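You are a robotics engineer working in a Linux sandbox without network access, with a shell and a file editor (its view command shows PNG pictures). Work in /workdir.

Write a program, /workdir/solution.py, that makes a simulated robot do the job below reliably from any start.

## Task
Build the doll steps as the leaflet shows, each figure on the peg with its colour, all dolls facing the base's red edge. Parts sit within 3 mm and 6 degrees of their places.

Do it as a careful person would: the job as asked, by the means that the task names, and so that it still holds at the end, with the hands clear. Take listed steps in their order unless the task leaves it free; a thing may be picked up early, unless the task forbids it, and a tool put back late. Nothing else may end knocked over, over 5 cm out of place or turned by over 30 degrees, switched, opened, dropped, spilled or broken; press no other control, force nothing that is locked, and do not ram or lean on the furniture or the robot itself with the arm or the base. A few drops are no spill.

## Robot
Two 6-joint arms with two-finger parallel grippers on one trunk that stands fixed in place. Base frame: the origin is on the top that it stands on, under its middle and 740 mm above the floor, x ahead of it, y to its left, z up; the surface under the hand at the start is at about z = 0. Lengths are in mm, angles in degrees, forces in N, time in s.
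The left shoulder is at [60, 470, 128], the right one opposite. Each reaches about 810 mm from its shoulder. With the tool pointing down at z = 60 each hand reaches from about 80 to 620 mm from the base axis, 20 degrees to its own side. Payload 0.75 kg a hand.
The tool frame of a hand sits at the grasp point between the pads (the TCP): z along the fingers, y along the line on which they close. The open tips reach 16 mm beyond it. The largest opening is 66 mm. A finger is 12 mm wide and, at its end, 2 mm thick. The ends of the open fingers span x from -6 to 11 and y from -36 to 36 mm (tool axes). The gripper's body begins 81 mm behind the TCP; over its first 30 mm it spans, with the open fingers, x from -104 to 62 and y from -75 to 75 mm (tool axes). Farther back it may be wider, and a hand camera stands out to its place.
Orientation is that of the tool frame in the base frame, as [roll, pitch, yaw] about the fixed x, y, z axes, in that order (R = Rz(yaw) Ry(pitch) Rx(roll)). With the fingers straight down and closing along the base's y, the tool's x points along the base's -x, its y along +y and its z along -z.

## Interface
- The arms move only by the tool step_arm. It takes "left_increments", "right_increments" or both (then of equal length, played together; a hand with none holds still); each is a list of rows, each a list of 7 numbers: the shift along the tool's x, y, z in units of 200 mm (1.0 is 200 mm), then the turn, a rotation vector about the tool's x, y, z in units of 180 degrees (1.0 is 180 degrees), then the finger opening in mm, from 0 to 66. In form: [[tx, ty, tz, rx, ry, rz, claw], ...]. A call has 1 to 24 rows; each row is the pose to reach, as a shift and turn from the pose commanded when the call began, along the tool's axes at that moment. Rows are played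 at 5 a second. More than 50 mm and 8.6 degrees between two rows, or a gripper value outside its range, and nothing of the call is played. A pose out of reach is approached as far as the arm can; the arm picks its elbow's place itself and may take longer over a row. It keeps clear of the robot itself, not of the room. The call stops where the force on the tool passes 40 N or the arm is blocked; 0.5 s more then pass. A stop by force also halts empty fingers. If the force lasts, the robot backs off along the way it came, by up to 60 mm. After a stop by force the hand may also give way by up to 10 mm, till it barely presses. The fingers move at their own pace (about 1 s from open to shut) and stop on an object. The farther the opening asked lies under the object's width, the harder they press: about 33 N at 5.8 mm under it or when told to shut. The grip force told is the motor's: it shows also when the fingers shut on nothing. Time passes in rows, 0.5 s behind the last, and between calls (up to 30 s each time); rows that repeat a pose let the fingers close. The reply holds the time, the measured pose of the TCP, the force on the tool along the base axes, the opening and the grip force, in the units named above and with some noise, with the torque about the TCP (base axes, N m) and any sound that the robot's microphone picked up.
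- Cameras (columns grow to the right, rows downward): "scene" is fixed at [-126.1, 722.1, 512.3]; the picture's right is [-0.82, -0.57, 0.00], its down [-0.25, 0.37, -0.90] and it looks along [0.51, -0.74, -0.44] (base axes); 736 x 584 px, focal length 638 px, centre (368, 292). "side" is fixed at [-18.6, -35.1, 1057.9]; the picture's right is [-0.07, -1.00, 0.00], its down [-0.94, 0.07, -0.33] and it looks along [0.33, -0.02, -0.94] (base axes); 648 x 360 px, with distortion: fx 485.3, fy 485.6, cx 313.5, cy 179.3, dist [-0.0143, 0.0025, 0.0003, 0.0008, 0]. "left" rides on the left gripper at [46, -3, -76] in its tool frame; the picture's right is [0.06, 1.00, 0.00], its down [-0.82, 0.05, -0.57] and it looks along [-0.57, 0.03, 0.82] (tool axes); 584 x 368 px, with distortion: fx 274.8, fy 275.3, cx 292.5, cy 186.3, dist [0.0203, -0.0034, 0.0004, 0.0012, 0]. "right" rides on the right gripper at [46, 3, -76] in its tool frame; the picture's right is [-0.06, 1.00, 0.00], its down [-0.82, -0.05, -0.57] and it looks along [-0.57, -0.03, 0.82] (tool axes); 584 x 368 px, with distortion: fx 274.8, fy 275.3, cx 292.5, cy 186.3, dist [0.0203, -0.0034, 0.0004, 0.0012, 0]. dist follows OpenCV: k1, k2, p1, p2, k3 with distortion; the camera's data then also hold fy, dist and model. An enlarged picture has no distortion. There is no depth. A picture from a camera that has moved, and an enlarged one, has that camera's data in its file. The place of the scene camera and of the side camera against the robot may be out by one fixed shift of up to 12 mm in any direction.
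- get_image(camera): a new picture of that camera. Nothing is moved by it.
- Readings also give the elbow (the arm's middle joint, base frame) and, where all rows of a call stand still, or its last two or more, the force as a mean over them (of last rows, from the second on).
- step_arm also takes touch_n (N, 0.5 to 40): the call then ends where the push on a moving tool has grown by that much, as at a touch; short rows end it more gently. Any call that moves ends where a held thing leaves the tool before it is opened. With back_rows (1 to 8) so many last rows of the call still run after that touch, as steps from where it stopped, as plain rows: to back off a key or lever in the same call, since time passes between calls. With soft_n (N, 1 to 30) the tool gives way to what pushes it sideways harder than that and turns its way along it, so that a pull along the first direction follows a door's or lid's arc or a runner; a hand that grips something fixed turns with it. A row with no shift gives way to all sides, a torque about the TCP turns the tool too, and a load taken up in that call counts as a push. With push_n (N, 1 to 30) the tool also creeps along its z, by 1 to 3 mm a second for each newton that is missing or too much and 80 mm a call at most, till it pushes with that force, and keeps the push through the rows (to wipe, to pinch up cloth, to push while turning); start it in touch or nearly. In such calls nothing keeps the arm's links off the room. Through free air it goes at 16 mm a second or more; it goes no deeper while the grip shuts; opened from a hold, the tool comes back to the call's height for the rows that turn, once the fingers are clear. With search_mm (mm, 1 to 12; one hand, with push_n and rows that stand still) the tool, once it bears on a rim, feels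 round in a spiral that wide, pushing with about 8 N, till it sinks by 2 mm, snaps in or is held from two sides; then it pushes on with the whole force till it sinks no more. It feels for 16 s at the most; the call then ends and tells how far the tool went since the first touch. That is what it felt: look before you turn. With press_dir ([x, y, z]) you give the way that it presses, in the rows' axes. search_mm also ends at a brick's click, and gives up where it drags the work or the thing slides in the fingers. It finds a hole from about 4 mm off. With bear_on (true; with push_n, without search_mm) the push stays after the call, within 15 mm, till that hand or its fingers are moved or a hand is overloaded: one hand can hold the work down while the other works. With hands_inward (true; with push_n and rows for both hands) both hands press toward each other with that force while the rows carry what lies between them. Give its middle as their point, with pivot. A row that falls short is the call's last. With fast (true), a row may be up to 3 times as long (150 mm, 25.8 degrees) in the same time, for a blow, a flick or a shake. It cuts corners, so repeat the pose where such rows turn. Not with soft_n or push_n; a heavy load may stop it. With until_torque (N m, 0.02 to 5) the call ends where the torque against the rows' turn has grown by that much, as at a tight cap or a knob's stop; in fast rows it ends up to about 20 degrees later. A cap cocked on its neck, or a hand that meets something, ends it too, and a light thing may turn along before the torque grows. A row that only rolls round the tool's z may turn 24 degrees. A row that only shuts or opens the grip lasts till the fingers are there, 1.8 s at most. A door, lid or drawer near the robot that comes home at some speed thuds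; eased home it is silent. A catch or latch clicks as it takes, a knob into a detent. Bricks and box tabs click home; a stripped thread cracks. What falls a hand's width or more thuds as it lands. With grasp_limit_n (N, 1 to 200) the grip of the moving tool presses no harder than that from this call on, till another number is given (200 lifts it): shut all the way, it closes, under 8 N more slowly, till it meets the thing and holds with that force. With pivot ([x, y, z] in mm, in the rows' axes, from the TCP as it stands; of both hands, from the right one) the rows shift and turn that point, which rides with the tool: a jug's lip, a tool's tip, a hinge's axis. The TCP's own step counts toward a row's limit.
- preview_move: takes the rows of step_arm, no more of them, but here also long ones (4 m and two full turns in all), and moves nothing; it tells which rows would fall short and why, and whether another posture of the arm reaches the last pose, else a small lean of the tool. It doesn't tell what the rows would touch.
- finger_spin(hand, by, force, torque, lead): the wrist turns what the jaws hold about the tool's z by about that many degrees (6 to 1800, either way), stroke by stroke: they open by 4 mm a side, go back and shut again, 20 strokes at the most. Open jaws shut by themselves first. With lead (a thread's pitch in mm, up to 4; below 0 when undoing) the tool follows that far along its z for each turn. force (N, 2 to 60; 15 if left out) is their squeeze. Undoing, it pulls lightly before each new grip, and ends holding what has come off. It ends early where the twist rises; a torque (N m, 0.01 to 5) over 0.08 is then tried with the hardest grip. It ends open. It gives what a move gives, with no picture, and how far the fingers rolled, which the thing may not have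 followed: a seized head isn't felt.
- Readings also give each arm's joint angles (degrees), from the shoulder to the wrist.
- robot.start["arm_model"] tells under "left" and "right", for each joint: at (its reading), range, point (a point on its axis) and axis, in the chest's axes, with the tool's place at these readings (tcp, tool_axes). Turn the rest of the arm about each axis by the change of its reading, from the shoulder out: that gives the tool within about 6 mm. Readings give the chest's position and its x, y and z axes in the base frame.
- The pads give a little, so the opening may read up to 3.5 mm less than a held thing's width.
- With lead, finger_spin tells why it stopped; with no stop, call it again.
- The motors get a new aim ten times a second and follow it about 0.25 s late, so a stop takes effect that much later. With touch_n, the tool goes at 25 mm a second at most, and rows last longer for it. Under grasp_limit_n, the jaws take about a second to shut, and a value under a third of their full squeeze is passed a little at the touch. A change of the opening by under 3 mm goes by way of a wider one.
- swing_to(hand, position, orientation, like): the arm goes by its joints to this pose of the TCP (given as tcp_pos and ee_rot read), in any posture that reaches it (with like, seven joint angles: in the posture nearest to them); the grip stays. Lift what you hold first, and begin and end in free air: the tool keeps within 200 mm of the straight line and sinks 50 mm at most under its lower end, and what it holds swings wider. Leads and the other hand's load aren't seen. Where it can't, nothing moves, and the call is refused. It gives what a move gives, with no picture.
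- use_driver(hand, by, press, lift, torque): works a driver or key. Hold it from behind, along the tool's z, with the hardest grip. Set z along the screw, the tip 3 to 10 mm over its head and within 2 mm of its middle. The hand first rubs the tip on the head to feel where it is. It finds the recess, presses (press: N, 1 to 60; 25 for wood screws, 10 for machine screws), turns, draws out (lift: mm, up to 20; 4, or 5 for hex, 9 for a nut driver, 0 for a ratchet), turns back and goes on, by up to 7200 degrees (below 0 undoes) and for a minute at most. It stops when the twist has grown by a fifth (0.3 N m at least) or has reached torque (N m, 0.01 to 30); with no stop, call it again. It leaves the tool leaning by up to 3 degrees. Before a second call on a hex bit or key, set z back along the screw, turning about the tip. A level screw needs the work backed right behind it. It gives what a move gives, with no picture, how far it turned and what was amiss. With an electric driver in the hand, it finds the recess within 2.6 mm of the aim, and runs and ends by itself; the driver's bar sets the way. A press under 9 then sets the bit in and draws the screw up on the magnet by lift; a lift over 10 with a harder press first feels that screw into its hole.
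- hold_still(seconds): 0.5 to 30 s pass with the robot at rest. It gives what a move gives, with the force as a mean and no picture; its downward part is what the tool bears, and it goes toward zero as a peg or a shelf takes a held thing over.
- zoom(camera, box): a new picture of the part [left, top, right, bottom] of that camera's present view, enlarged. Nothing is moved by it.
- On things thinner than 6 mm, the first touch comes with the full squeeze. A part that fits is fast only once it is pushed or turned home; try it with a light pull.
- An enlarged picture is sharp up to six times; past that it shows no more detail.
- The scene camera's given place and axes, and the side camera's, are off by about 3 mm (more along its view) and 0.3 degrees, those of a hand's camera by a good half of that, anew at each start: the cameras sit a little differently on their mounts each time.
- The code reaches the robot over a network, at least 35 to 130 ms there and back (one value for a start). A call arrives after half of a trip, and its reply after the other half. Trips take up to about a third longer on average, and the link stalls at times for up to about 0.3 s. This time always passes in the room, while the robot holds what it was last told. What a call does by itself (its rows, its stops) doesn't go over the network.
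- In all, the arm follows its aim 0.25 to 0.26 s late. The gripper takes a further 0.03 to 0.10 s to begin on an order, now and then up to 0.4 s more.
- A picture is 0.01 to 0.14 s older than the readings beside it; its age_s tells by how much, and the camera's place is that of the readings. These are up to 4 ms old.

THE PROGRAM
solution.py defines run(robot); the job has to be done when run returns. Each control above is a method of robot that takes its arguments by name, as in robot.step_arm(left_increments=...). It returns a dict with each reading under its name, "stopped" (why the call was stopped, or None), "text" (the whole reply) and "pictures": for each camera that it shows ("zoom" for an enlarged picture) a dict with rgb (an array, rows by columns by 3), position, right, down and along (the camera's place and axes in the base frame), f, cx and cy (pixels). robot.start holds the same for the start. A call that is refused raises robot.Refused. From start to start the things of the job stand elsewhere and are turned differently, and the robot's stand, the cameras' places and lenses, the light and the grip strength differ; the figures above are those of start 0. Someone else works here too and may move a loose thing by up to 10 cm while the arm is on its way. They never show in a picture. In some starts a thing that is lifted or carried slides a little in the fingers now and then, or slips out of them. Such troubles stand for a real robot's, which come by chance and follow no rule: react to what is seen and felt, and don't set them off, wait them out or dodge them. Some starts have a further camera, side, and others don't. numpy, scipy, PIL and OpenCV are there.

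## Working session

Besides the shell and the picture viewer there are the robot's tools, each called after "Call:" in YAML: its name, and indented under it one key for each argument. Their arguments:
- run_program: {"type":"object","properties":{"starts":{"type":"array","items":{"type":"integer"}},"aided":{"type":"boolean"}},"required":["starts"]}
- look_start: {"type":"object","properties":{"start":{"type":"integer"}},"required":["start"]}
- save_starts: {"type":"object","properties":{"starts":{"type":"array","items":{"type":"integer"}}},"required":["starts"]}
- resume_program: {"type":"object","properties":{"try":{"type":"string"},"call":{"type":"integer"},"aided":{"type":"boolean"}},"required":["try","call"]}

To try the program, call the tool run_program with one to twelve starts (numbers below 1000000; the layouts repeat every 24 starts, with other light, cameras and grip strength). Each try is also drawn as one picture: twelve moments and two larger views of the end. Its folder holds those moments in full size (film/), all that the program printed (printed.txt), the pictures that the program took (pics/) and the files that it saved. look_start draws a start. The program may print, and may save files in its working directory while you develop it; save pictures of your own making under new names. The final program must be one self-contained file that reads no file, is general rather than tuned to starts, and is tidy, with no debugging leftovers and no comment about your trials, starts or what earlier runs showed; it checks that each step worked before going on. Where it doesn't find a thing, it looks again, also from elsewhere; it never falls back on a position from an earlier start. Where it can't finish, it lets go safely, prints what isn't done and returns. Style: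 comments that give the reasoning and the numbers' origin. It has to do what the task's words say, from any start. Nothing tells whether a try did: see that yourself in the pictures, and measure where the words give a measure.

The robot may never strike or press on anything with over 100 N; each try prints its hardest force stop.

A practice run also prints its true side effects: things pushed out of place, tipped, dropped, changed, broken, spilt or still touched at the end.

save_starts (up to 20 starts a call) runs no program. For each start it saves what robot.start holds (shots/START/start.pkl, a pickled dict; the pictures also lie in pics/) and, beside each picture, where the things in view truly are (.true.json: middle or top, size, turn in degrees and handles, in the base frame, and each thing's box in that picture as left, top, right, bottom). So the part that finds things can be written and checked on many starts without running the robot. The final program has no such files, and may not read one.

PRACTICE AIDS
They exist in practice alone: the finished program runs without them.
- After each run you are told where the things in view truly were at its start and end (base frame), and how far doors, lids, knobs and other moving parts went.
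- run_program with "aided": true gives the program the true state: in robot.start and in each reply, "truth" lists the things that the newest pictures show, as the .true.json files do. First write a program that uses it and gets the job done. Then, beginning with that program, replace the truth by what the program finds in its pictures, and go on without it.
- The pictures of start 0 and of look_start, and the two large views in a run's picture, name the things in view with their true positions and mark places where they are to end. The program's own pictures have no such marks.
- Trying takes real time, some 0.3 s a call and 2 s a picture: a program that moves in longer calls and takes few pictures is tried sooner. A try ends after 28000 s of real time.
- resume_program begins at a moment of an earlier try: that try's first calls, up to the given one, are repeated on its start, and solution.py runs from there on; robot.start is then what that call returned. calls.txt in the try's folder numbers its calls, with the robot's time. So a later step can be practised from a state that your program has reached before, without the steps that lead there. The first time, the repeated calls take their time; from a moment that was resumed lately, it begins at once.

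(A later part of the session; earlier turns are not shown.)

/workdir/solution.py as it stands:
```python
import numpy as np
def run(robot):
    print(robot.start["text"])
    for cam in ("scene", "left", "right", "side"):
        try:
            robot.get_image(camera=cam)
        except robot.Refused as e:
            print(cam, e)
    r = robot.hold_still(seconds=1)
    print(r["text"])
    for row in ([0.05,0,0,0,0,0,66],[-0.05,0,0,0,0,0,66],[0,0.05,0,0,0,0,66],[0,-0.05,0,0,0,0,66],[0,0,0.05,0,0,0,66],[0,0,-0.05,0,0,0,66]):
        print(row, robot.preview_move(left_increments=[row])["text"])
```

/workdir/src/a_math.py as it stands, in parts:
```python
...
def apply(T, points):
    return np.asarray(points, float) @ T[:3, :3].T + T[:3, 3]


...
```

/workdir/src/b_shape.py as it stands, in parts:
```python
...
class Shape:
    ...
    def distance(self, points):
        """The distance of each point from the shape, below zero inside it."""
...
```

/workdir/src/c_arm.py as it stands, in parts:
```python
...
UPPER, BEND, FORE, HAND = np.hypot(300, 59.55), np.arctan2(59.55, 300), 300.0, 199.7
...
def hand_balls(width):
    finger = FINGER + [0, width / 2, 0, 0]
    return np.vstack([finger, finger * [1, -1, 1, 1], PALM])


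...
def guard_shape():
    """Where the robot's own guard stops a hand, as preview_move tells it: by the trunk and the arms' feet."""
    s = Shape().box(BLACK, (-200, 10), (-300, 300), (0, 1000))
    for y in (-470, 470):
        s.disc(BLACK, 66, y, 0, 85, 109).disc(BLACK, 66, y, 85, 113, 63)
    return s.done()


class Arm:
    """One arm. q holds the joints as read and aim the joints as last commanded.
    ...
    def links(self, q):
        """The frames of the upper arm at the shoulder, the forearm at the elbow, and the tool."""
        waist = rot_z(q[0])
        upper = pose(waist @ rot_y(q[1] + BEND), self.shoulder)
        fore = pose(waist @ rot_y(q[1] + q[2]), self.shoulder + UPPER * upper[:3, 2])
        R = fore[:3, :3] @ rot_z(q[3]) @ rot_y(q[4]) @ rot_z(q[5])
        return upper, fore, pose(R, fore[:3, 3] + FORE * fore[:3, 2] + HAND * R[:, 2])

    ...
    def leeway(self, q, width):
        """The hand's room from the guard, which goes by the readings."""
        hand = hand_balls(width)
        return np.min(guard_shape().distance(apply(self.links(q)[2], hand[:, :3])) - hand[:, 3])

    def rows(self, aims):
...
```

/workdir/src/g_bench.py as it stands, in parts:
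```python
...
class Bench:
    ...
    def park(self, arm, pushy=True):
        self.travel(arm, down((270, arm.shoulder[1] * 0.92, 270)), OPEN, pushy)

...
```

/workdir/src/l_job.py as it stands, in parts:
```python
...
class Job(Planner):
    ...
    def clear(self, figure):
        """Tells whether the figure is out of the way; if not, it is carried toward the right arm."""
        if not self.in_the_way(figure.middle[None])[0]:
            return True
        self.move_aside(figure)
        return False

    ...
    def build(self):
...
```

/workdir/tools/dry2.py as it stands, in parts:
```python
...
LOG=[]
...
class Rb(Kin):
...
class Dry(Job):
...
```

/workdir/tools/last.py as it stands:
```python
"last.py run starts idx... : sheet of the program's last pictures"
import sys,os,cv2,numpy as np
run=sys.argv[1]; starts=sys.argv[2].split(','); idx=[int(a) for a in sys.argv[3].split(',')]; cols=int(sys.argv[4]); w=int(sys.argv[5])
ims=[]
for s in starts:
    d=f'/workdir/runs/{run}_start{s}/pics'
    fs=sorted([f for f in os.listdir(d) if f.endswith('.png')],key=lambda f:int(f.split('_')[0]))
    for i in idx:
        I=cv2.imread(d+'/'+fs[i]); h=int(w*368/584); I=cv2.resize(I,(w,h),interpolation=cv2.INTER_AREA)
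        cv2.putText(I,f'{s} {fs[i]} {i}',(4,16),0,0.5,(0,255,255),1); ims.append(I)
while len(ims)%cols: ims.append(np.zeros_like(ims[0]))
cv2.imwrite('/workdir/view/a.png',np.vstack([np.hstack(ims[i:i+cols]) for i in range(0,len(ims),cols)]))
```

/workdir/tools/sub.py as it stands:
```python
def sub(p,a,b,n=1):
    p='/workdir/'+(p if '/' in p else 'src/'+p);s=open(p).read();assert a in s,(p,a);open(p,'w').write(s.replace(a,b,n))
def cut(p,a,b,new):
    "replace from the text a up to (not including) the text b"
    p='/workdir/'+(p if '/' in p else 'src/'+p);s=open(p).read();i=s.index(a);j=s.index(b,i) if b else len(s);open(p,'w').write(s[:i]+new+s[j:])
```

```bash
cd /workdir; cp tools/clean_036.py solution.py; python3 - <<'E'
import numpy as np
D=np.pi/180
U,B=np.hypot(300,59.55),np.arctan2(59.55,300)
print('wrist ahead of the waist axis:',U*np.sin(-47.8*D+B)+300*np.sin((83.8-47.8)*D))
E
cat tools/dry2.py; grep -n "leeway" src/*.py; cat tools/build.py
```

```text
wrist ahead of the waist axis: -5.904842104099004
"whole job on a kinematic stand-in with perfect sight: dry2.py starts..."
import os;os.environ["OMP_NUM_THREADS"]="1"
from util import *
from fakerobot import Kin
import c_arm,l_job,j_search,i_hands,g_bench,k_plan
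from l_job import *
c_arm.LAG[:]=0
LOG=[]
for m in(l_job,j_search,i_hands,g_bench,k_plan): m.TRACE=lambda *a:LOG.append(a)
class Rb(Kin):
    class Refused(Exception): pass
    def hold_still(s,seconds): return s.r
class R:
    found=1;seen=support=__import__('collections').defaultdict(lambda:99)
    def shows(s,*a): return True
class Dry(Job):
    def take_stock(s):
        n=s.n;tray,B=true_bodies(n);s.tray.local=tray.T;s.things=[s.tray];rng=np.random.default_rng(n)
        S=sorted([B['side1'],B['side2']],key=lambda b:-b.T[1,3]);B['first side'],B['second side']=S;B['pot']=B['toy water pot'];G=Ground([s.room,s.tray])
        for p in [s.base,*s.racked,*s.figures.values()]:
            b=B[p.name];p.put(b.T,s.tray);t=getattr(b,'truth',None)
            if t and t['tilt']:
                Rm=rot_z(rng.uniform(0,6.3))@rot_x(t['tilt']*DEG);p.put(pose(Rm,G.rest(p.shape,Rm[None],np.array([t['centre'][:2]]))[0]),s.tray)
            s.things.append(p)
        s.things.append(Body('leaflet',leaflet_shape(),shift(-200,212,0)@pose(rot_x(-33*DEG)),s.tray));s.overview(False)
    def measure(s,*a): return R()
    def retrace(s,*a): pass
    def read_face(s,arm,d): d.yaw_doubt=1.5*DEG*(d.kind=='doll')
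    def find(s,parts,*a): s.things+=parts
    def pick(s,a,p,g,*k): s.robot.want=g.width;Job.pick(s,a,p,g,*k)
if __name__=='__main__':
  for n in map(int,sys.argv[1:]):
    LOG.clear();rb=Rb(n);t=time.time();j=Dry(rb);j.n=n;j.build()
    for a in j.arms: j.park(a)
    o=[]
    for a in LOG:
        if a[0]=='take': o.append(a[1][:3]+('L' if a[2]=='left' else '')+'%.1f'%a[4])
        if a[0]=='aside': o.append('>(%d,%d%s)'%(*a[2][:2],'' if a[4]>.9 else ' lying'))
        if a[0]=='sweep': o.append('SWEEP %s %s %s %.0f %s'%a[1:])
        if a[0]=='detour': o.append('~%d'%a[2])
        if a[0]=='stroke': o.append('B%s%d/%d'%(a[1][0],a[2],a[3]))
        if a[0] in('TROUBLE','noway'): o.append('!'+str(a[-1]))
    print(n,'%.0fs'%(time.time()-t),'rows',rb.rows,'missing',[p.name for p in j.places if not p.seated],' '.join(o).replace(' >','>'),flush=True)
src/c_arm.py:154:    def leeway(self, q, width):
src/d_sight.py:123:    leeway = (0.1, 0.13) if shape.boxes else (0.25, 0.2)
src/d_sight.py:125:        near, far = (likeness(view, beside(steps * sign), paint, *leeway) for steps in (4, 12))
src/g_bench.py:57:        return np.minimum(room, [arm.leeway(q, width) for q in path])
src/g_bench.py:71:        return min(room, *(arm.leeway(q, width) for q in path))
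"build.py [dev]: joins src/*.py into solution.py"
import sys,glob,re,ast
dev='dev' in sys.argv
DOC=open('/workdir/src/_doc.txt').read()
out=[]
for f in sorted(glob.glob('/workdir/src/[a-z]_*.py')):
    s=open(f).read()
    s=re.sub(r'^from [a-z]_\w+ import \*\n','',s,flags=re.M)
    if not dev:
        drop=set()
        for n in ast.walk(ast.parse(s)):
            if isinstance(n,ast.Expr) and 'TRACE' in (getattr(n.value,'id',None),getattr(getattr(n.value,'func',None),'id',None)):
                drop|=set(range(n.lineno-1,n.end_lineno))
        s=''.join(l for i,l in enumerate(s.splitlines(True)) if i not in drop and not l.startswith('import sys; TRACE'))
    out.append(s.strip('\n')+'\n')
s='\n\n'.join(out)
if dev: s="import sys\nsys.path[:0]=['/workdir/tools','/workdir/src']\nimport dev\n"+s+"\nrun=dev.wrap_run(run)\n"
else:
    s=DOC+s
    assert 'TRACE' not in s
compile(s,'solution.py','exec')
open('/workdir/solution.py','w').write(s)
print(len(s.splitlines()),'lines; long:',sum(len(l)>120 for l in s.splitlines()))
```

```bash
cd /workdir/tools; cat > dry5.py <<'E'
"dry run that logs how near the wrist comes to the waist axis"
from dry2 import *
import traceback
LOW=[]
orig=c_arm.Arm.play
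def rad(q): return UPPER*np.sin(q[1]+BEND)+FORE*np.sin(q[1]+q[2])
def play(s,aims,grip=None):
    r=[rad(q) for q in aims]
    if min(r)<60: LOW.append('%s %s min %.0f end %.0f'%(s.name[0],'/'.join(f.name for f in traceback.extract_stack()[-5:-2]),min(r),r[-1]))
    return orig(s,aims,grip)
c_arm.Arm.play=play
for n in map(int,sys.argv[1:]):
    LOG.clear();LOW.clear();rb=Rb(n);t=time.time();j=Dry(rb);j.n=n;j.build()
    for a in j.arms: j.park(a)
    print(n,'%.0fs'%(time.time()-t),'rows',rb.rows,'missing',[p.name for p in j.places if not p.seated],'troubles',[str(a[-1]) for a in LOG if a[0] in('TROUBLE',)],'detours',sum(a[0]=='detour' for a in LOG),'\n   '+'\n   '.join(LOW),flush=True)
E
(timeout 280 python3 dry5.py 0 1 2 3 4 5 > /tmp/a0.txt 2>&1 &) ; timeout 280 python3 dry5.py 7 9 12 15 17 21 > /tmp/a1.txt 2>&1; sleep 5; cat /tmp/a0.txt /tmp/a1.txt | cut -c1-160
```

```text
0 71s rows 2890 missing [] troubles [] detours 14 
   l make_room/park/travel min 11 end 213
   l insert/face/travel min 23 end 331
1 56s rows 2707 missing [] troubles [] detours 11 
   
2 76s rows 2875 missing [] troubles [] detours 14 
   
3 48s rows 2650 missing [] troubles [] detours 10 
   
Trying again, as no hand reaches the pot.
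Trying again, as no hand reaches the pot.
Trying again, as no hand reaches the pot.
Trying again, as no hand reaches the pot.
7 81s rows 3121 missing [] troubles ['no hand reaches the pot', 'no hand reaches the pot', 'no hand reaches the pot', 'no hand reaches the pot'] detours 14 
   r pick/pick/travel min 41 end 105
9 66s rows 2654 missing [] troubles [] detours 8 
   
12 64s rows 2965 missing [] troubles [] detours 12 
   
15 54s rows 2635 missing [] troubles [] detours 10 
   
```

```bash
cd /workdir/tools; python3 - <<'E'
from sub import *
sub('c_arm.py','''        """The hand's room from the guard, which goes by the readings."""
        hand = hand_balls(width)
        return np.min(guard_shape().distance(apply(self.links(q)[2], hand[:, :3])) - hand[:, 3])
''','''        """The hand's room from the guard, which goes by the readings, or the wrist's from the waist's axis.

        On that axis a pose doesn't tell how the waist is turned; 30 mm off it, a millimetre is 2 degrees.
        """
        hand = hand_balls(width)
        ahead = UPPER * np.sin(q[1] + BEND) + FORE * np.sin(q[1] + q[2])
        return min(ahead - 30, np.min(guard_shape().distance(apply(self.links(q)[2], hand[:, :3])) - hand[:, 3]))
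''')
E
sed -n 152,165p ../src/c_arm.py; (timeout 400 python3 dry5.py 0 3 5 4 8 > /tmp/a0.txt 2>&1 &) ; timeout 400 python3 dry5.py 7 17 21 14 > /tmp/a1.txt 2>&1; sleep 20; cat /tmp/a0.txt /tmp/a1.txt | cut -c1-200
```

```text
        return np.vstack([np.c_[apply(self.tool(q), hand[:, :3]), hand[:, 3]], np.c_[links, np.full(10, 37)]])

    def leeway(self, q, width):
        """The hand's room from the guard, which goes by the readings, or the wrist's from the waist's axis.

        On that axis a pose doesn't tell how the waist is turned; 30 mm off it, a millimetre is 2 degrees.
        """
        hand = hand_balls(width)
        ahead = UPPER * np.sin(q[1] + BEND) + FORE * np.sin(q[1] + q[2])
        return min(ahead - 30, np.min(guard_shape().distance(apply(self.links(q)[2], hand[:, :3])) - hand[:, 3]))

    def rows(self, aims):
        """Joint aims as rows of poses, each relative to the present command, if the robot can play them.

0 64s rows 2850 missing [] troubles [] detours 13 
   
3 48s rows 2650 missing [] troubles [] detours 10 
   
5 45s rows 2526 missing [] troubles [] detours 7 
   
4 80s rows 3074 missing [] troubles [] detours 15 
   l insert/face/travel min 57 end 237
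Trying again, as no hand reaches the pot.
Trying again, as no hand reaches the pot.
Trying again, as no hand reaches the pot.
Trying again, as no hand reaches the pot.
7 72s rows 3105 missing [] troubles ['no hand reaches the pot', 'no hand reaches the pot', 'no hand reaches the pot', 'no hand reaches the pot'] detours 14 
   
Trying again, as no hand reaches the red doll.
Trying again, as no hand reaches the red doll.
Trying again, as no hand reaches the red doll.
Trying again, as no hand reaches the red doll.
Trying again, as no hand reaches the red doll.
Trying again, as no hand reaches the red doll.
Trying again, as no hand reaches the red doll.
Trying again, as no hand reaches the red doll.
17 55s rows 2603 missing ['red doll'] troubles ['no hand reaches the red doll', 'no hand reaches the red doll', 'no hand reaches the red doll', 'no hand reaches the red doll', 'no hand reaches the red
   
21 66s rows 2748 missing [] troubles [] detours 11 
   
14 54s rows 2537 missing [] troubles [] detours 14 
   
```

```bash
cd /workdir; python3 tools/build.py; diff tools/clean_036.py solution.py; cp solution.py tools/clean_039.py
```

```text
2580 lines; long: 0
464c464,467
<         """The hand's room from the guard, which goes by the readings."""
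---
>         """The hand's room from the guard, which goes by the readings, or the wrist's from the waist's axis.
> 
>         On that axis a pose doesn't tell how the waist is turned; 30 mm off it, a millimetre is 2 degrees.
>         """
466c469,470
<         return np.min(guard_shape().distance(apply(self.links(q)[2], hand[:, :3])) - hand[:, 3])
---
>         ahead = UPPER * np.sin(q[1] + BEND) + FORE * np.sin(q[1] + q[2])
>         return min(ahead - 30, np.min(guard_shape().distance(apply(self.links(q)[2], hand[:, :3])) - hand[:, 3]))
```

Call:
run_program:
  starts: [180,181,182,183,184,185,186,187,188,189,190,191]

```text
start 180: the program ran to its end; ended at 1271 s after 1256 calls; force stops 0; side effects: none; picture: runs/039_start180/film.png
truly, at the start (base frame, mm): grooved base middle [270.0, -20.0, 28.0], turned 90.0 degrees; stepped side middle [416.0, -201.0, 78.0], turned -89.0 degrees; stepped side middle [416.0, -256.0, 78.0], turned -89.0 degrees; green tread middle [383.0, 278.0, 35.0], turned -89.0 degrees; yellow doll middle [404.0, -111.0, 48.0], turned 149.0 degrees; blue doll middle [475.0, -138.0, 48.0], turned 132.0 degrees; pink doll middle [203.0, -444.0, 48.0], turned 121.0 degrees; white doll middle [304.0, -337.0, 48.0], turned 179.0 degrees; yellow tread middle [215.0, 276.0, 35.0], turned -89.0 degrees; purple doll middle [571.0, -346.0, 12.0], turned 88.0 degrees; green doll middle [353.0, -445.0, 48.0], turned -12.0 degrees; orange doll middle [455.0, -386.0, 48.0], turned 105.0 degrees; red tread middle [299.0, 277.0, 35.0], turned -89.0 degrees; red doll middle [547.0, -107.0, 35.0], turned -75.0 degrees; toy water pot middle [527.0, -302.0, 30.0], turned -88.0 degrees; black doll middle [435.0, -56.0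, 53.0], turned 162.0 degrees
truly, at the end (base frame, mm): grooved base middle [308.0, -7.0, 28.0], turned -31.0 degrees; stepped side middle [212.0, 50.0, 89.0], turned -31.0 degrees; stepped side middle [405.0, -64.0, 89.0], turned -31.0 degrees; green tread middle [281.0, -53.0, 73.0], turned -31.0 degrees; yellow doll middle [205.0, -15.0, 103.0], turned -31.0 degrees; blue doll middle [254.0, -44.0, 103.0], turned -31.0 degrees; pink doll middle [302.0, -72.0, 103.0], turned -31.0 degrees; white doll middle [350.0, -101.0, 103.0], turned -31.0 degrees; yellow tread middle [309.0, -7.0, 109.0], turned -31.0 degrees; purple doll middle [249.0, 22.0, 139.0], turned -31.0 degrees; green doll middle [306.0, -12.0, 139.0], turned -32.0 degrees; orange doll middle [363.0, -46.0, 139.0], turned -30.0 degrees; red tread middle [337.0, 40.0, 145.0], turned -31.0 degrees; red doll middle [277.0, 68.0, 179.0], turned -31.0 degrees; toy water pot middle [334.0, 35.0, 175.0], turned -37.0 degrees; black doll middle [390.0, 0.0, 180.0], turned -32.0 degrees
Trying again, as the pink doll is not where it was.
The doll steps are built.

start 181: the program ran to its end; ended at 1184 s after 1253 calls; force stops 0; side effects: none; picture: runs/039_start181/film.png
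truly, at the start (base frame, mm): grooved base middle [347.0, -62.0, 28.0], turned 89.0 degrees; stepped side middle [421.0, -237.0, 78.0], turned -90.0 degrees; stepped side middle [421.0, -292.0, 78.0], turned -90.0 degrees; green tread middle [395.0, 243.0, 35.0], turned -90.0 degrees; yellow doll middle [546.0, -273.0, 30.0], turned -64.0 degrees; blue doll middle [329.0, -552.0, 12.0], turned 163.0 degrees; pink doll middle [478.0, -413.0, 48.0], turned -160.0 degrees; white doll middle [163.0, -281.0, 30.0], turned 13.0 degrees; yellow tread middle [227.0, 243.0, 35.0], turned -90.0 degrees; purple doll middle [278.0, -518.0, 30.0], turned 86.0 degrees; green doll middle [219.0, -387.0, 48.0], turned 130.0 degrees; orange doll middle [366.0, -389.0, 48.0], turned -158.0 degrees; red tread middle [311.0, 243.0, 35.0], turned -90.0 degrees; red doll middle [191.0, -138.0, 53.0], turned 24.0 degrees; toy water pot middle [156.0, -78.0, 30.0], turned -147.0 degrees; black doll middle [148.0, -350.0, 35.0], turned 32.0 degrees
truly, at the end (base frame, mm): grooved base middle [316.0, -37.0, 28.0], turned -29.0 degrees; stepped side middle [218.0, 18.0, 89.0], turned -30.0 degrees; stepped side middle [413.0, -92.0, 89.0], turned -30.0 degrees; green tread middle [290.0, -84.0, 73.0], turned -29.0 degrees; yellow doll middle [214.0, -47.0, 103.0], turned -29.0 degrees; blue doll middle [263.0, -75.0, 103.0], turned -31.0 degrees; pink doll middle [311.0, -103.0, 103.0], turned -29.0 degrees; white doll middle [360.0, -130.0, 103.0], turned -29.0 degrees; yellow tread middle [316.0, -38.0, 109.0], turned -29.0 degrees; purple doll middle [256.0, -10.0, 139.0], turned -30.0 degrees; green doll middle [313.0, -43.0, 139.0], turned -28.0 degrees; orange doll middle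 [371.0, -75.0, 139.0], turned -29.0 degrees; red tread middle [343.0, 9.0, 145.0], turned -29.0 degrees; red doll middle [283.0, 36.0, 180.0], turned -30.0 degrees; toy water pot middle [340.0, 4.0, 175.0], turned -124.0 degrees; black doll middle [397.0, -28.0, 180.0], turned -30.0 degrees
The doll steps are built.

start 182: the program ran to its end; ended at 1314 s after 1425 calls; force stops 0; side effects: none; picture: runs/039_start182/film.png
truly, at the start (base frame, mm): grooved base middle [329.0, -2.0, 28.0], turned -90.0 degrees; stepped side middle [421.0, -187.0, 78.0], turned -90.0 degrees; stepped side middle [421.0, -242.0, 78.0], turned -90.0 degrees; green tread middle [395.0, 293.0, 35.0], turned -90.0 degrees; yellow doll middle [233.0, -438.0, 25.0], turned -172.0 degrees; blue doll middle [330.0, -453.0, 30.0], turned -103.0 degrees; pink doll middle [530.0, -286.0, 30.0], turned 74.0 degrees; white doll middle [145.0, -142.0, 30.0], turned -10.0 degrees; yellow tread middle [227.0, 293.0, 35.0], turned -90.0 degrees; purple doll middle [153.0, -10.0, 30.0], turned -69.0 degrees; green doll middle [431.0, -418.0, 48.0], turned -86.0 degrees; orange doll middle [135.0, -317.0, 30.0], turned -146.0 degrees; red tread middle [311.0, 293.0, 35.0], turned -90.0 degrees; red doll middle [553.0, -68.0, 35.0], turned -139.0 degrees; toy water pot middle [164.0, -88.0, 30.0], turned 29.0 degrees; black doll middle [249.0, -269.0, 53.0], turned 126.0 degrees
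truly, at the end (base frame, mm): grooved base middle [318.0, 1.0, 28.0], turned -30.0 degrees; stepped side middle [222.0, 58.0, 89.0], turned -30.0 degrees; stepped side middle [415.0, -56.0, 89.0], turned -30.0 degrees; green tread middle [291.0, -45.0, 73.0], turned -31.0 degrees; yellow doll middle [215.0, -7.0, 103.0], turned -31.0 degrees; blue doll middle [264.0, -36.0, 103.0], turned -31.0 degrees; pink doll middle [311.0, -65.0, 103.0], turned -31.0 degrees; white doll middle [360.0, -94.0, 103.0], turned -31.0 degrees; yellow tread middle [319.0, 1.0, 109.0], turned -30.0 degrees; purple doll middle [259.0, 29.0, 139.0], turned -31.0 degrees; green doll middle [316.0, -4.0, 139.0], turned -32.0 degrees; orange doll middle [373.0, -37.0, 139.0], turned -30.0 degrees; red tread middle [346.0, 47.0, 145.0], turned -30.0 degrees; red doll middle [286.0, 75.0, 179.0], turned -31.0 degrees; toy water pot middle [343.0, 42.0, 175.0], turned -81.0 degrees; black doll middle [400.0, 9.0, 180.0], turned -30.0 degrees
Trying again, as the left arm stopped in row 9 (left hand): the held thing left the tool; the commanded pose is now the measured one.
The doll steps are built.

start 183: the program ran to its end; ended at 1210 s after 1254 calls; force stops 0; side effects: none; picture: runs/039_start183/film.png
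truly, at the start (base frame, mm): grooved base middle [329.0, -2.0, 28.0], turned -90.0 degrees; stepped side middle [421.0, -187.0, 78.0], turned -90.0 degrees; stepped side middle [421.0, -242.0, 78.0], turned -90.0 degrees; green tread middle [395.0, 293.0, 35.0], turned -90.0 degrees; yellow doll middle [405.0, -485.0, 12.0], turned -163.0 degrees; blue doll middle [531.0, -110.0, 30.0], turned 83.0 degrees; pink doll middle [272.0, -308.0, 48.0], turned 21.0 degrees; white doll middle [476.0, -115.0, 48.0], turned -18.0 degrees; yellow tread middle [227.0, 293.0, 35.0], turned -90.0 degrees; purple doll middle [371.0, -381.0, 48.0], turned -36.0 degrees; green doll middle [462.0, -305.0, 48.0], turned -60.0 degrees; orange doll middle [471.0, -43.0, 48.0], turned 119.0 degrees; red tread middle [311.0, 293.0, 35.0], turned -90.0 degrees; red doll middle [196.0, -81.0, 53.0], turned -121.0 degrees; toy water pot middle [150.0, -140.0, 30.0], turned -122.0 degrees; black doll middle [495.0, -385.0, 53.0], turned 51.0 degrees
truly, at the end (base frame, mm): grooved base middle [320.0, 3.0, 28.0], turned -33.0 degrees; stepped side middle [226.0, 64.0, 89.0], turned -33.0 degrees; stepped side middle [414.0, -58.0, 89.0], turned -33.0 degrees; green tread middle [291.0, -42.0, 73.0], turned -33.0 degrees; yellow doll middle [218.0, -1.0, 103.0], turned -33.0 degrees; blue doll middle [264.0, -31.0, 103.0], turned -33.0 degrees; pink doll middle [312.0, -62.0, 103.0], turned -33.0 degrees; white doll middle [358.0, -92.0, 103.0], turned -33.0 degrees; yellow tread middle [320.0, 4.0, 109.0], turned -33.0 degrees; purple doll middle [262.0, 35.0, 139.0], turned -32.0 degrees; green doll middle [317.0, -2.0, 139.0], turned -34.0 degrees; orange doll middle [372.0,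 -37.0, 139.0], turned -33.0 degrees; red tread middle [350.0, 48.0, 145.0], turned -33.0 degrees; red doll middle [291.0, 79.0, 179.0], turned -34.0 degrees; toy water pot middle [347.0, 43.0, 175.0], turned -146.0 degrees; black doll middle [402.0, 8.0, 180.0], turned -33.0 degrees
The doll steps are built.

start 184: the program ran to its end; ended at 1200 s after 1272 calls; force stops 0; side effects: none; picture: runs/039_start184/film.png
truly, at the start (base frame, mm): grooved base middle [342.0, -19.0, 28.0], turned -92.0 degrees; stepped side middle [429.0, -206.0, 78.0], turned -92.0 degrees; stepped side middle [428.0, -261.0, 78.0], turned -92.0 degrees; green tread middle [416.0, 274.0, 35.0], turned -92.0 degrees; yellow doll middle [162.0, -168.0, 30.0], turned -4.0 degrees; blue doll middle [366.0, -301.0, 48.0], turned -136.0 degrees; pink doll middle [560.0, -331.0, 12.0], turned -58.0 degrees; white doll middle [482.0, -77.0, 48.0], turned 156.0 degrees; yellow tread middle [248.0, 279.0, 35.0], turned -92.0 degrees; purple doll middle [228.0, -177.0, 48.0], turned 105.0 degrees; green doll middle [131.0, -330.0, 30.0], turned -38.0 degrees; orange doll middle [166.0, 64.0, 30.0], turned 174.0 degrees; red tread middle [332.0, 277.0, 35.0], turned -92.0 degrees; red doll middle [226.0, -257.0, 53.0], turned -160.0 degrees; toy water pot middle [168.0, -355.0, 13.0], turned 147.0 degrees; black doll middle [306.0, -430.0, 53.0], turned -8.0 degrees
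truly, at the end (base frame, mm): grooved base middle [319.0, -1.0, 28.0], turned -31.0 degrees; stepped side middle [223.0, 57.0, 89.0], turned -31.0 degrees; stepped side middle [415.0, -59.0, 89.0], turned -31.0 degrees; green tread middle [292.0, -47.0, 73.0], turned -31.0 degrees; yellow doll middle [217.0, -8.0, 103.0], turned -31.0 degrees; blue doll middle [265.0, -37.0, 103.0], turned -30.0 degrees; pink doll middle [313.0, -66.0, 103.0], turned -32.0 degrees; white doll middle [361.0, -95.0, 103.0], turned -32.0 degrees; yellow tread middle [320.0, 0.0, 109.0], turned -31.0 degrees; purple doll middle [260.0, 29.0, 139.0], turned -31.0 degrees; green doll middle [316.0, -5.0, 139.0], turned -31.0 degrees; orange doll middle [373.0, -39.0, 139.0], turned -32.0 degrees; red tread middle [347.0, 46.0, 145.0], turned -31.0 degrees; red doll middle [287.0, 75.0, 180.0], turned -31.0 degrees; toy water pot middle [344.0, 41.0, 175.0], turned 170.0 degrees; black doll middle [401.0, 7.0, 180.0], turned -31.0 degrees
The doll steps are built.

start 185: the program ran to its end; ended at 1302 s after 1403 calls; force stops 0; side effects: none; picture: runs/039_start185/film.png
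truly, at the start (base frame, mm): grooved base middle [335.0, 40.0, 28.0], turned -90.0 degrees; stepped side middle [428.0, -144.0, 78.0], turned -90.0 degrees; stepped side middle [429.0, -199.0, 78.0], turned -90.0 degrees; green tread middle [399.0, 336.0, 35.0], turned -90.0 degrees; yellow doll middle [513.0, 54.0, 48.0], turned 10.0 degrees; blue doll middle [360.0, -443.0, 12.0], turned -171.0 degrees; pink doll middle [480.0, -322.0, 48.0], turned -106.0 degrees; white doll middle [162.0, 47.0, 30.0], turned 137.0 degrees; yellow tread middle [231.0, 335.0, 35.0], turned -90.0 degrees; purple doll middle [472.0, -253.0, 48.0], turned 38.0 degrees; green doll middle [161.0, -190.0, 30.0], turned 116.0 degrees; orange doll middle [321.0, -413.0, 30.0], turned 136.0 degrees; red tread middle [315.0, 335.0, 35.0], turned -90.0 degrees; red doll middle [156.0, -439.0, 51.0], turned 106.0 degrees; toy water pot middle [201.0, -15.0, 48.0], turned 136.0 degrees; black doll middle [354.0, -299.0, 53.0], turned -140.0 degrees
truly, at the end (base frame, mm): grooved base middle [324.0, 31.0, 28.0], turned -32.0 degrees; stepped side middle [230.0, 91.0, 89.0], turned -32.0 degrees; stepped side middle [419.0, -29.0, 89.0], turned -32.0 degrees; green tread middle [295.0, -15.0, 73.0], turned -32.0 degrees; yellow doll middle [221.0, 26.0, 103.0], turned -33.0 degrees; blue doll middle [269.0, -4.0, 103.0], turned -33.0 degrees; pink doll middle [316.0, -34.0, 103.0], turned -32.0 degrees; white doll middle [363.0, -64.0, 103.0], turned -32.0 degrees; yellow tread middle [324.0, 31.0, 109.0], turned -33.0 degrees; purple doll middle [266.0, 62.0, 139.0], turned -33.0 degrees; green doll middle [321.0, 27.0, 139.0], turned -34.0 degrees; orange doll middle [376.0, -9.0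, 139.0], turned -33.0 degrees; red tread middle [353.0, 76.0, 145.0], turned -33.0 degrees; red doll middle [294.0, 107.0, 179.0], turned -32.0 degrees; toy water pot middle [350.0, 71.0, 175.0], turned 121.0 degrees; black doll middle [406.0, 36.0, 180.0], turned -33.0 degrees
Trying again, as no hand reaches the red doll.
Trying again, as the yellow doll is not where it was.
Trying again, as the yellow doll is not where it was.
The doll steps are built.

start 186: the program ran to its end; ended at 1301 s after 1290 calls; force stops 0; side effects: none; picture: runs/039_start186/film.png
truly, at the start (base frame, mm): grooved base middle [320.0, -11.0, 28.0], turned 180.0 degrees; stepped side middle [438.0, -207.0, 78.0], turned -90.0 degrees; stepped side middle [438.0, -262.0, 78.0], turned -90.0 degrees; green tread middle [414.0, 273.0, 35.0], turned -90.0 degrees; yellow doll middle [216.0, -468.0, 12.0], turned -100.0 degrees; blue doll middle [298.0, -180.0, 48.0], turned 1.0 degrees; pink doll middle [230.0, -266.0, 48.0], turned 13.0 degrees; white doll middle [254.0, -326.0, 48.0], turned -125.0 degrees; yellow tread middle [246.0, 274.0, 35.0], turned -90.0 degrees; purple doll middle [249.0, -206.0, 48.0], turned 20.0 degrees; green doll middle [151.0, -167.0, 30.0], turned 165.0 degrees; orange doll middle [283.0, -520.0, 30.0], turned -130.0 degrees; red tread middle [330.0, 274.0, 35.0], turned -90.0 degrees; red doll middle [314.0, -254.0, 53.0], turned 140.0 degrees; toy water pot middle [363.0, -158.0, 48.0], turned 21.0 degrees; black doll middle [324.0, -311.0, 53.0], turned 4.0 degrees
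truly, at the end (base frame, mm): grooved base middle [325.0, -8.0, 28.0], turned -28.0 degrees; stepped side middle [227.0, 45.0, 89.0], turned -28.0 degrees; stepped side middle [424.0, -61.0, 89.0], turned -28.0 degrees; green tread middle [301.0, -56.0, 73.0], turned -28.0 degrees; yellow doll middle [224.0, -21.0, 103.0], turned -28.0 degrees; blue doll middle [273.0, -48.0, 103.0], turned -29.0 degrees; pink doll middle [323.0, -74.0, 103.0], turned -27.0 degrees; white doll middle [372.0, -100.0, 103.0], turned -28.0 degrees; yellow tread middle [326.0, -9.0, 109.0], turned -28.0 degrees; purple doll middle [265.0, 17.0, 139.0], turned -29.0 degrees; green doll middle [323.0, -14.0, 139.0], turned -28.0 degrees; orange doll middle [381.0, -45.0, 139.0], turned -28.0 degrees; red tread middle [352.0, 40.0, 145.0], turned -28.0 degrees; red doll middle [290.0, 65.0, 180.0], turned -28.0 degrees; toy water pot middle [349.0, 35.0, 175.0], turned -160.0 degrees; black doll middle [407.0, 3.0, 180.0], turned -29.0 degrees
The doll steps are built.

start 187: the program ran to its end; ended at 979 s after 986 calls; force stops 0; side effects: none; picture: runs/039_start187/film.png
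truly, at the start (base frame, mm): grooved base middle [257.0, 20.0, 28.0], turned -16.0 degrees; stepped side middle [421.0, -187.0, 78.0], turned -90.0 degrees; stepped side middle [421.0, -242.0, 78.0], turned -90.0 degrees; green tread middle [395.0, 293.0, 35.0], turned -90.0 degrees; yellow doll middle [298.0, -383.0, 48.0], turned 32.0 degrees; blue doll middle [473.0, -325.0, 48.0], turned -40.0 degrees; pink doll middle [538.0, -255.0, 30.0], turned 23.0 degrees; white doll middle [217.0, -200.0, 48.0], turned -148.0 degrees; yellow tread middle [227.0, 293.0, 35.0], turned -90.0 degrees; purple doll middle [145.0, -325.0, 30.0], turned 85.0 degrees; green doll middle [301.0, -187.0, 48.0], turned 73.0 degrees; orange doll middle [383.0, -388.0, 48.0], turned -127.0 degrees; red tread middle [311.0, 293.0, 35.0], turned -90.0 degrees; red doll middle [156.0, -252.0, 35.0], turned 59.0 degrees; toy water pot middle [410.0, -142.0, 48.0], turned -178.0 degrees; black doll middle [161.0, -150.0, 35.0], turned -131.0 degrees
truly, at the end (base frame, mm): grooved base middle [317.0, 0.0, 28.0], turned -30.0 degrees; stepped side middle [220.0, 56.0, 89.0], turned -30.0 degrees; stepped side middle [414.0, -56.0, 89.0], turned -30.0 degrees; green tread middle [291.0, -46.0, 73.0], turned -30.0 degrees; yellow doll middle [216.0, -9.0, 103.0], turned -30.0 degrees; blue doll middle [264.0, -37.0, 103.0], turned -31.0 degrees; pink doll middle [312.0, -65.0, 103.0], turned -31.0 degrees; white doll middle [361.0, -93.0, 103.0], turned -30.0 degrees; yellow tread middle [317.0, 1.0, 109.0], turned -30.0 degrees; purple doll middle [257.0, 28.0, 139.0], turned -30.0 degrees; green doll middle [314.0, -5.0, 139.0], turned -30.0 degrees; orange doll middle [372.0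, -37.0, 139.0], turned -29.0 degrees; red tread middle [345.0, 47.0, 145.0], turned -30.0 degrees; red doll middle [285.0, 74.0, 180.0], turned -30.0 degrees; toy water pot middle [342.0, 42.0, 175.0], turned 107.0 degrees; black doll middle [399.0, 9.0, 180.0], turned -30.0 degrees
Trying again, as the pot is not where it was.
The doll steps are built.

start 188: the program ran to its end; ended at 1760 s after 1981 calls; force stops 0; side effects: none; picture: runs/039_start188/film.png
truly, at the start (base frame, mm): grooved base middle [270.0, -6.0, 28.0], turned 168.0 degrees; stepped side middle [430.0, -194.0, 78.0], turned -89.0 degrees; stepped side middle [430.0, -249.0, 78.0], turned -89.0 degrees; green tread middle [398.0, 286.0, 35.0], turned -89.0 degrees; yellow doll middle [149.0, -240.0, 12.0], turned -80.0 degrees; blue doll middle [374.0, -307.0, 48.0], turned 26.0 degrees; pink doll middle [385.0, -434.0, 48.0], turned 126.0 degrees; white doll middle [510.0, -100.0, 48.0], turned -99.0 degrees; yellow tread middle [230.0, 284.0, 35.0], turned -89.0 degrees; purple doll middle [143.0, -286.0, 30.0], turned -128.0 degrees; green doll middle [289.0, -360.0, 48.0], turned 98.0 degrees; orange doll middle [451.0, -130.0, 48.0], turned 59.0 degrees; red tread middle [314.0, 285.0, 35.0], turned -89.0 degrees; red doll middle [137.0, -424.0, 50.0], turned -28.0 degrees; toy water pot middle [222.0, -374.0, 48.0], turned 41.0 degrees; black doll middle [155.0, -364.0, 35.0], turned -84.0 degrees
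truly, at the end (base frame, mm): grooved base middle [322.0, 0.0, 28.0], turned -29.0 degrees; stepped side middle [225.0, 55.0, 89.0], turned -29.0 degrees; stepped side middle [420.0, -54.0, 89.0], turned -29.0 degrees; green tread middle [295.0, -46.0, 73.0], turned -29.0 degrees; yellow doll middle [219.0, -10.0, 103.0], turned -31.0 degrees; pink doll middle [317.0, -65.0, 103.0], turned -28.0 degrees; white doll middle [366.0, -93.0, 103.0], turned -29.0 degrees; yellow tread middle [323.0, 1.0, 109.0], turned -29.0 degrees; purple doll middle [263.0, 28.0, 139.0], turned -29.0 degrees; green doll middle [320.0, -5.0, 139.0], turned -29.0 degrees; orange doll middle [377.0, -37.0, 139.0], turned -31.0 degrees; red tread middle [349.0, 47.0, 145.0], turned -29.0 degrees; red doll middle [137.0, -424.0, 50.0], turned -24.0 degrees; toy water pot middle [346.0, 42.0, 175.0], turned -88.0 degrees; black doll middle [403.0, 9.0, 180.0], turned -30.0 degrees; orange arch middle [357.0, 61.0, 192.0], turned -29.0 degrees
Trying again, as no hand reaches the red doll.
Trying again, as no hand reaches the red doll.
Trying again, as no hand reaches the red doll.
Trying again, as no hand reaches the red doll.
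Trying again, as no hand reaches the red doll.
Trying again, as no hand reaches the red doll.
Trying again, as no hand reaches the red doll.
Trying again, as no hand reaches the red doll.
Not in place: red doll.

start 189: the program ran to its end; ended at 1244 s after 1262 calls; force stops 0; side effects: none; picture: runs/039_start189/film.png
truly, at the start (base frame, mm): grooved base middle [257.0, -27.0, 28.0], turned -177.0 degrees; stepped side middle [418.0, -178.0, 78.0], turned -91.0 degrees; stepped side middle [417.0, -233.0, 78.0], turned -91.0 degrees; green tread middle [403.0, 302.0, 35.0], turned -91.0 degrees; yellow doll middle [300.0, -210.0, 48.0], turned 89.0 degrees; blue doll middle [505.0, -20.0, 48.0], turned 9.0 degrees; pink doll middle [368.0, -416.0, 48.0], turned -54.0 degrees; white doll middle [168.0, -336.0, 21.0], turned 135.0 degrees; yellow tread middle [235.0, 306.0, 35.0], turned -91.0 degrees; purple doll middle [425.0, -401.0, 48.0], turned -175.0 degrees; green doll middle [200.0, -439.0, 30.0], turned -102.0 degrees; orange doll middle [127.0, -295.0, 12.0], turned 56.0 degrees; red tread middle [319.0, 304.0, 35.0], turned -91.0 degrees; red doll middle [561.0, -152.0, 35.0], turned -153.0 degrees; toy water pot middle [337.0, -326.0, 48.0], turned 1.0 degrees; black doll middle [432.0, -278.0, 53.0], turned 40.0 degrees
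truly, at the end (base frame, mm): grooved base middle [319.0, 8.0, 28.0], turned -28.0 degrees; stepped side middle [220.0, 61.0, 89.0], turned -28.0 degrees; stepped side middle [418.0, -44.0, 89.0], turned -28.0 degrees; green tread middle [295.0, -39.0, 73.0], turned -28.0 degrees; yellow doll middle [218.0, -5.0, 103.0], turned -28.0 degrees; blue doll middle [267.0, -31.0, 103.0], turned -27.0 degrees; pink doll middle [317.0, -57.0, 103.0], turned -29.0 degrees; white doll middle [366.0, -84.0, 103.0], turned -29.0 degrees; yellow tread middle [320.0, 9.0, 109.0], turned -28.0 degrees; purple doll middle [259.0, 35.0, 139.0], turned -28.0 degrees; green doll middle [317.0, 4.0, 139.0], turned -28.0 degrees; orange doll middle [376.0, -27.0, 139.0], turned -28.0 degrees; red tread middle [344.0, 57.0, 145.0], turned -28.0 degrees; red doll middle [283.0, 82.0, 180.0], turned -29.0 degrees; toy water pot middle [341.0, 51.0, 175.0], turned -117.0 degrees; black doll middle [400.0, 21.0, 180.0], turned -27.0 degrees
Trying again, as the right arm fell short of its aim.
The doll steps are built.

start 190: the program ran to its end; ended at 1110 s after 1231 calls; force stops 0; side effects: none; picture: runs/039_start190/film.png
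truly, at the start (base frame, mm): grooved base middle [334.0, 13.0, 28.0], turned -91.0 degrees; stepped side middle [424.0, -173.0, 78.0], turned -91.0 degrees; stepped side middle [424.0, -228.0, 78.0], turned -91.0 degrees; green tread middle [402.0, 308.0, 35.0], turned -91.0 degrees; yellow doll middle [465.0, -130.0, 48.0], turned 48.0 degrees; blue doll middle [483.0, -291.0, 48.0], turned -123.0 degrees; pink doll middle [341.0, -438.0, 30.0], turned -116.0 degrees; white doll middle [311.0, -292.0, 48.0], turned -156.0 degrees; yellow tread middle [234.0, 309.0, 35.0], turned -91.0 degrees; purple doll middle [174.0, -41.0, 30.0], turned 169.0 degrees; green doll middle [143.0, -370.0, 30.0], turned 138.0 degrees; orange doll middle [495.0, -372.0, 48.0], turned 19.0 degrees; red tread middle [318.0, 308.0, 35.0], turned -91.0 degrees; red doll middle [265.0, -368.0, 53.0], turned -159.0 degrees; toy water pot middle [119.0, -244.0, 13.0], turned -82.0 degrees; black doll middle [155.0, -179.0, 35.0], turned 107.0 degrees
truly, at the end (base frame, mm): grooved base middle [321.0, 3.0, 28.0], turned -30.0 degrees; stepped side middle [224.0, 59.0, 89.0], turned -30.0 degrees; stepped side middle [419.0, -52.0, 89.0], turned -30.0 degrees; green tread middle [295.0, -43.0, 73.0], turned -30.0 degrees; yellow doll middle [219.0, -6.0, 103.0], turned -30.0 degrees; blue doll middle [268.0, -34.0, 103.0], turned -31.0 degrees; pink doll middle [316.0, -62.0, 103.0], turned -30.0 degrees; white doll middle [365.0, -90.0, 103.0], turned -30.0 degrees; yellow tread middle [322.0, 4.0, 109.0], turned -30.0 degrees; purple doll middle [261.0, 32.0, 139.0], turned -31.0 degrees; green doll middle [319.0, -1.0, 139.0], turned -30.0 degrees; orange doll middle [376.0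, -33.0, 139.0], turned -30.0 degrees; red tread middle [349.0, 51.0, 145.0], turned -30.0 degrees; red doll middle [288.0, 78.0, 179.0], turned -30.0 degrees; toy water pot middle [346.0, 46.0, 175.0], turned -171.0 degrees; black doll middle [403.0, 13.0, 180.0], turned -30.0 degrees
The doll steps are built.

start 191: the program ran to its end; ended at 1327 s after 1447 calls; force stops 0; side effects: none; picture: runs/039_start191/film.png
truly, at the start (base frame, mm): grooved base middle [255.0, 33.0, 28.0], turned -164.0 degrees; stepped side middle [426.0, -180.0, 78.0], turned -89.0 degrees; stepped side middle [427.0, -235.0, 78.0], turned -89.0 degrees; green tread middle [392.0, 299.0, 35.0], turned -89.0 degrees; yellow doll middle [180.0, -360.0, 30.0], turned 104.0 degrees; blue doll middle [222.0, -308.0, 48.0], turned 62.0 degrees; pink doll middle [131.0, -134.0, 30.0], turned -151.0 degrees; white doll middle [575.0, -271.0, 12.0], turned -103.0 degrees; yellow tread middle [224.0, 296.0, 35.0], turned -89.0 degrees; purple doll middle [530.0, -90.0, 30.0], turned 114.0 degrees; green doll middle [225.0, -466.0, 30.0], turned 17.0 degrees; orange doll middle [283.0, -147.0, 48.0], turned 78.0 degrees; red tread middle [308.0, 298.0, 35.0], turned -89.0 degrees; red doll middle [462.0, -36.0, 53.0], turned 8.0 degrees; toy water pot middle [443.0, -371.0, 48.0], turned -159.0 degrees; black doll middle [389.0, -282.0, 53.0], turned 53.0 degrees
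truly, at the end (base frame, mm): grooved base middle [318.0, 2.0, 28.0], turned -32.0 degrees; stepped side middle [223.0, 61.0, 89.0], turned -32.0 degrees; stepped side middle [413.0, -57.0, 89.0], turned -32.0 degrees; green tread middle [289.0, -43.0, 73.0], turned -32.0 degrees; yellow doll middle [215.0, -4.0, 103.0], turned -33.0 degrees; blue doll middle [262.0, -34.0, 103.0], turned -32.0 degrees; pink doll middle [310.0, -63.0, 103.0], turned -32.0 degrees; white doll middle [357.0, -92.0, 103.0], turned -32.0 degrees; yellow tread middle [318.0, 1.0, 109.0], turned -32.0 degrees; purple doll middle [259.0, 31.0, 139.0], turned -33.0 degrees; green doll middle [315.0, -4.0, 139.0], turned -33.0 degrees; orange doll middle [371.0, -39.0, 139.0], turned -33.0 degrees; red tread middle [347.0, 48.0, 145.0], turned -32.0 degrees; red doll middle [287.0, 77.0, 179.0], turned -32.0 degrees; toy water pot middle [343.0, 43.0, 175.0], turned -122.0 degrees; black doll middle [399.0, 7.0, 180.0], turned -32.0 degrees
Trying again, as the right arm stopped in row 11 (right hand): the held thing left the tool; the commanded pose is now the measured one.
Trying again, as the left arm stopped in row 10 (left hand): the held thing left the tool; the commanded pose is now the measured one.
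The doll steps are built.
```

```bash
cd /workdir; cmp solution.py tools/clean_039.py && echo same; python3 tools/last.py 039 180,181,182,183,184,185,186,187,188,189,190,191 -1 3 520
```

```text
same
```

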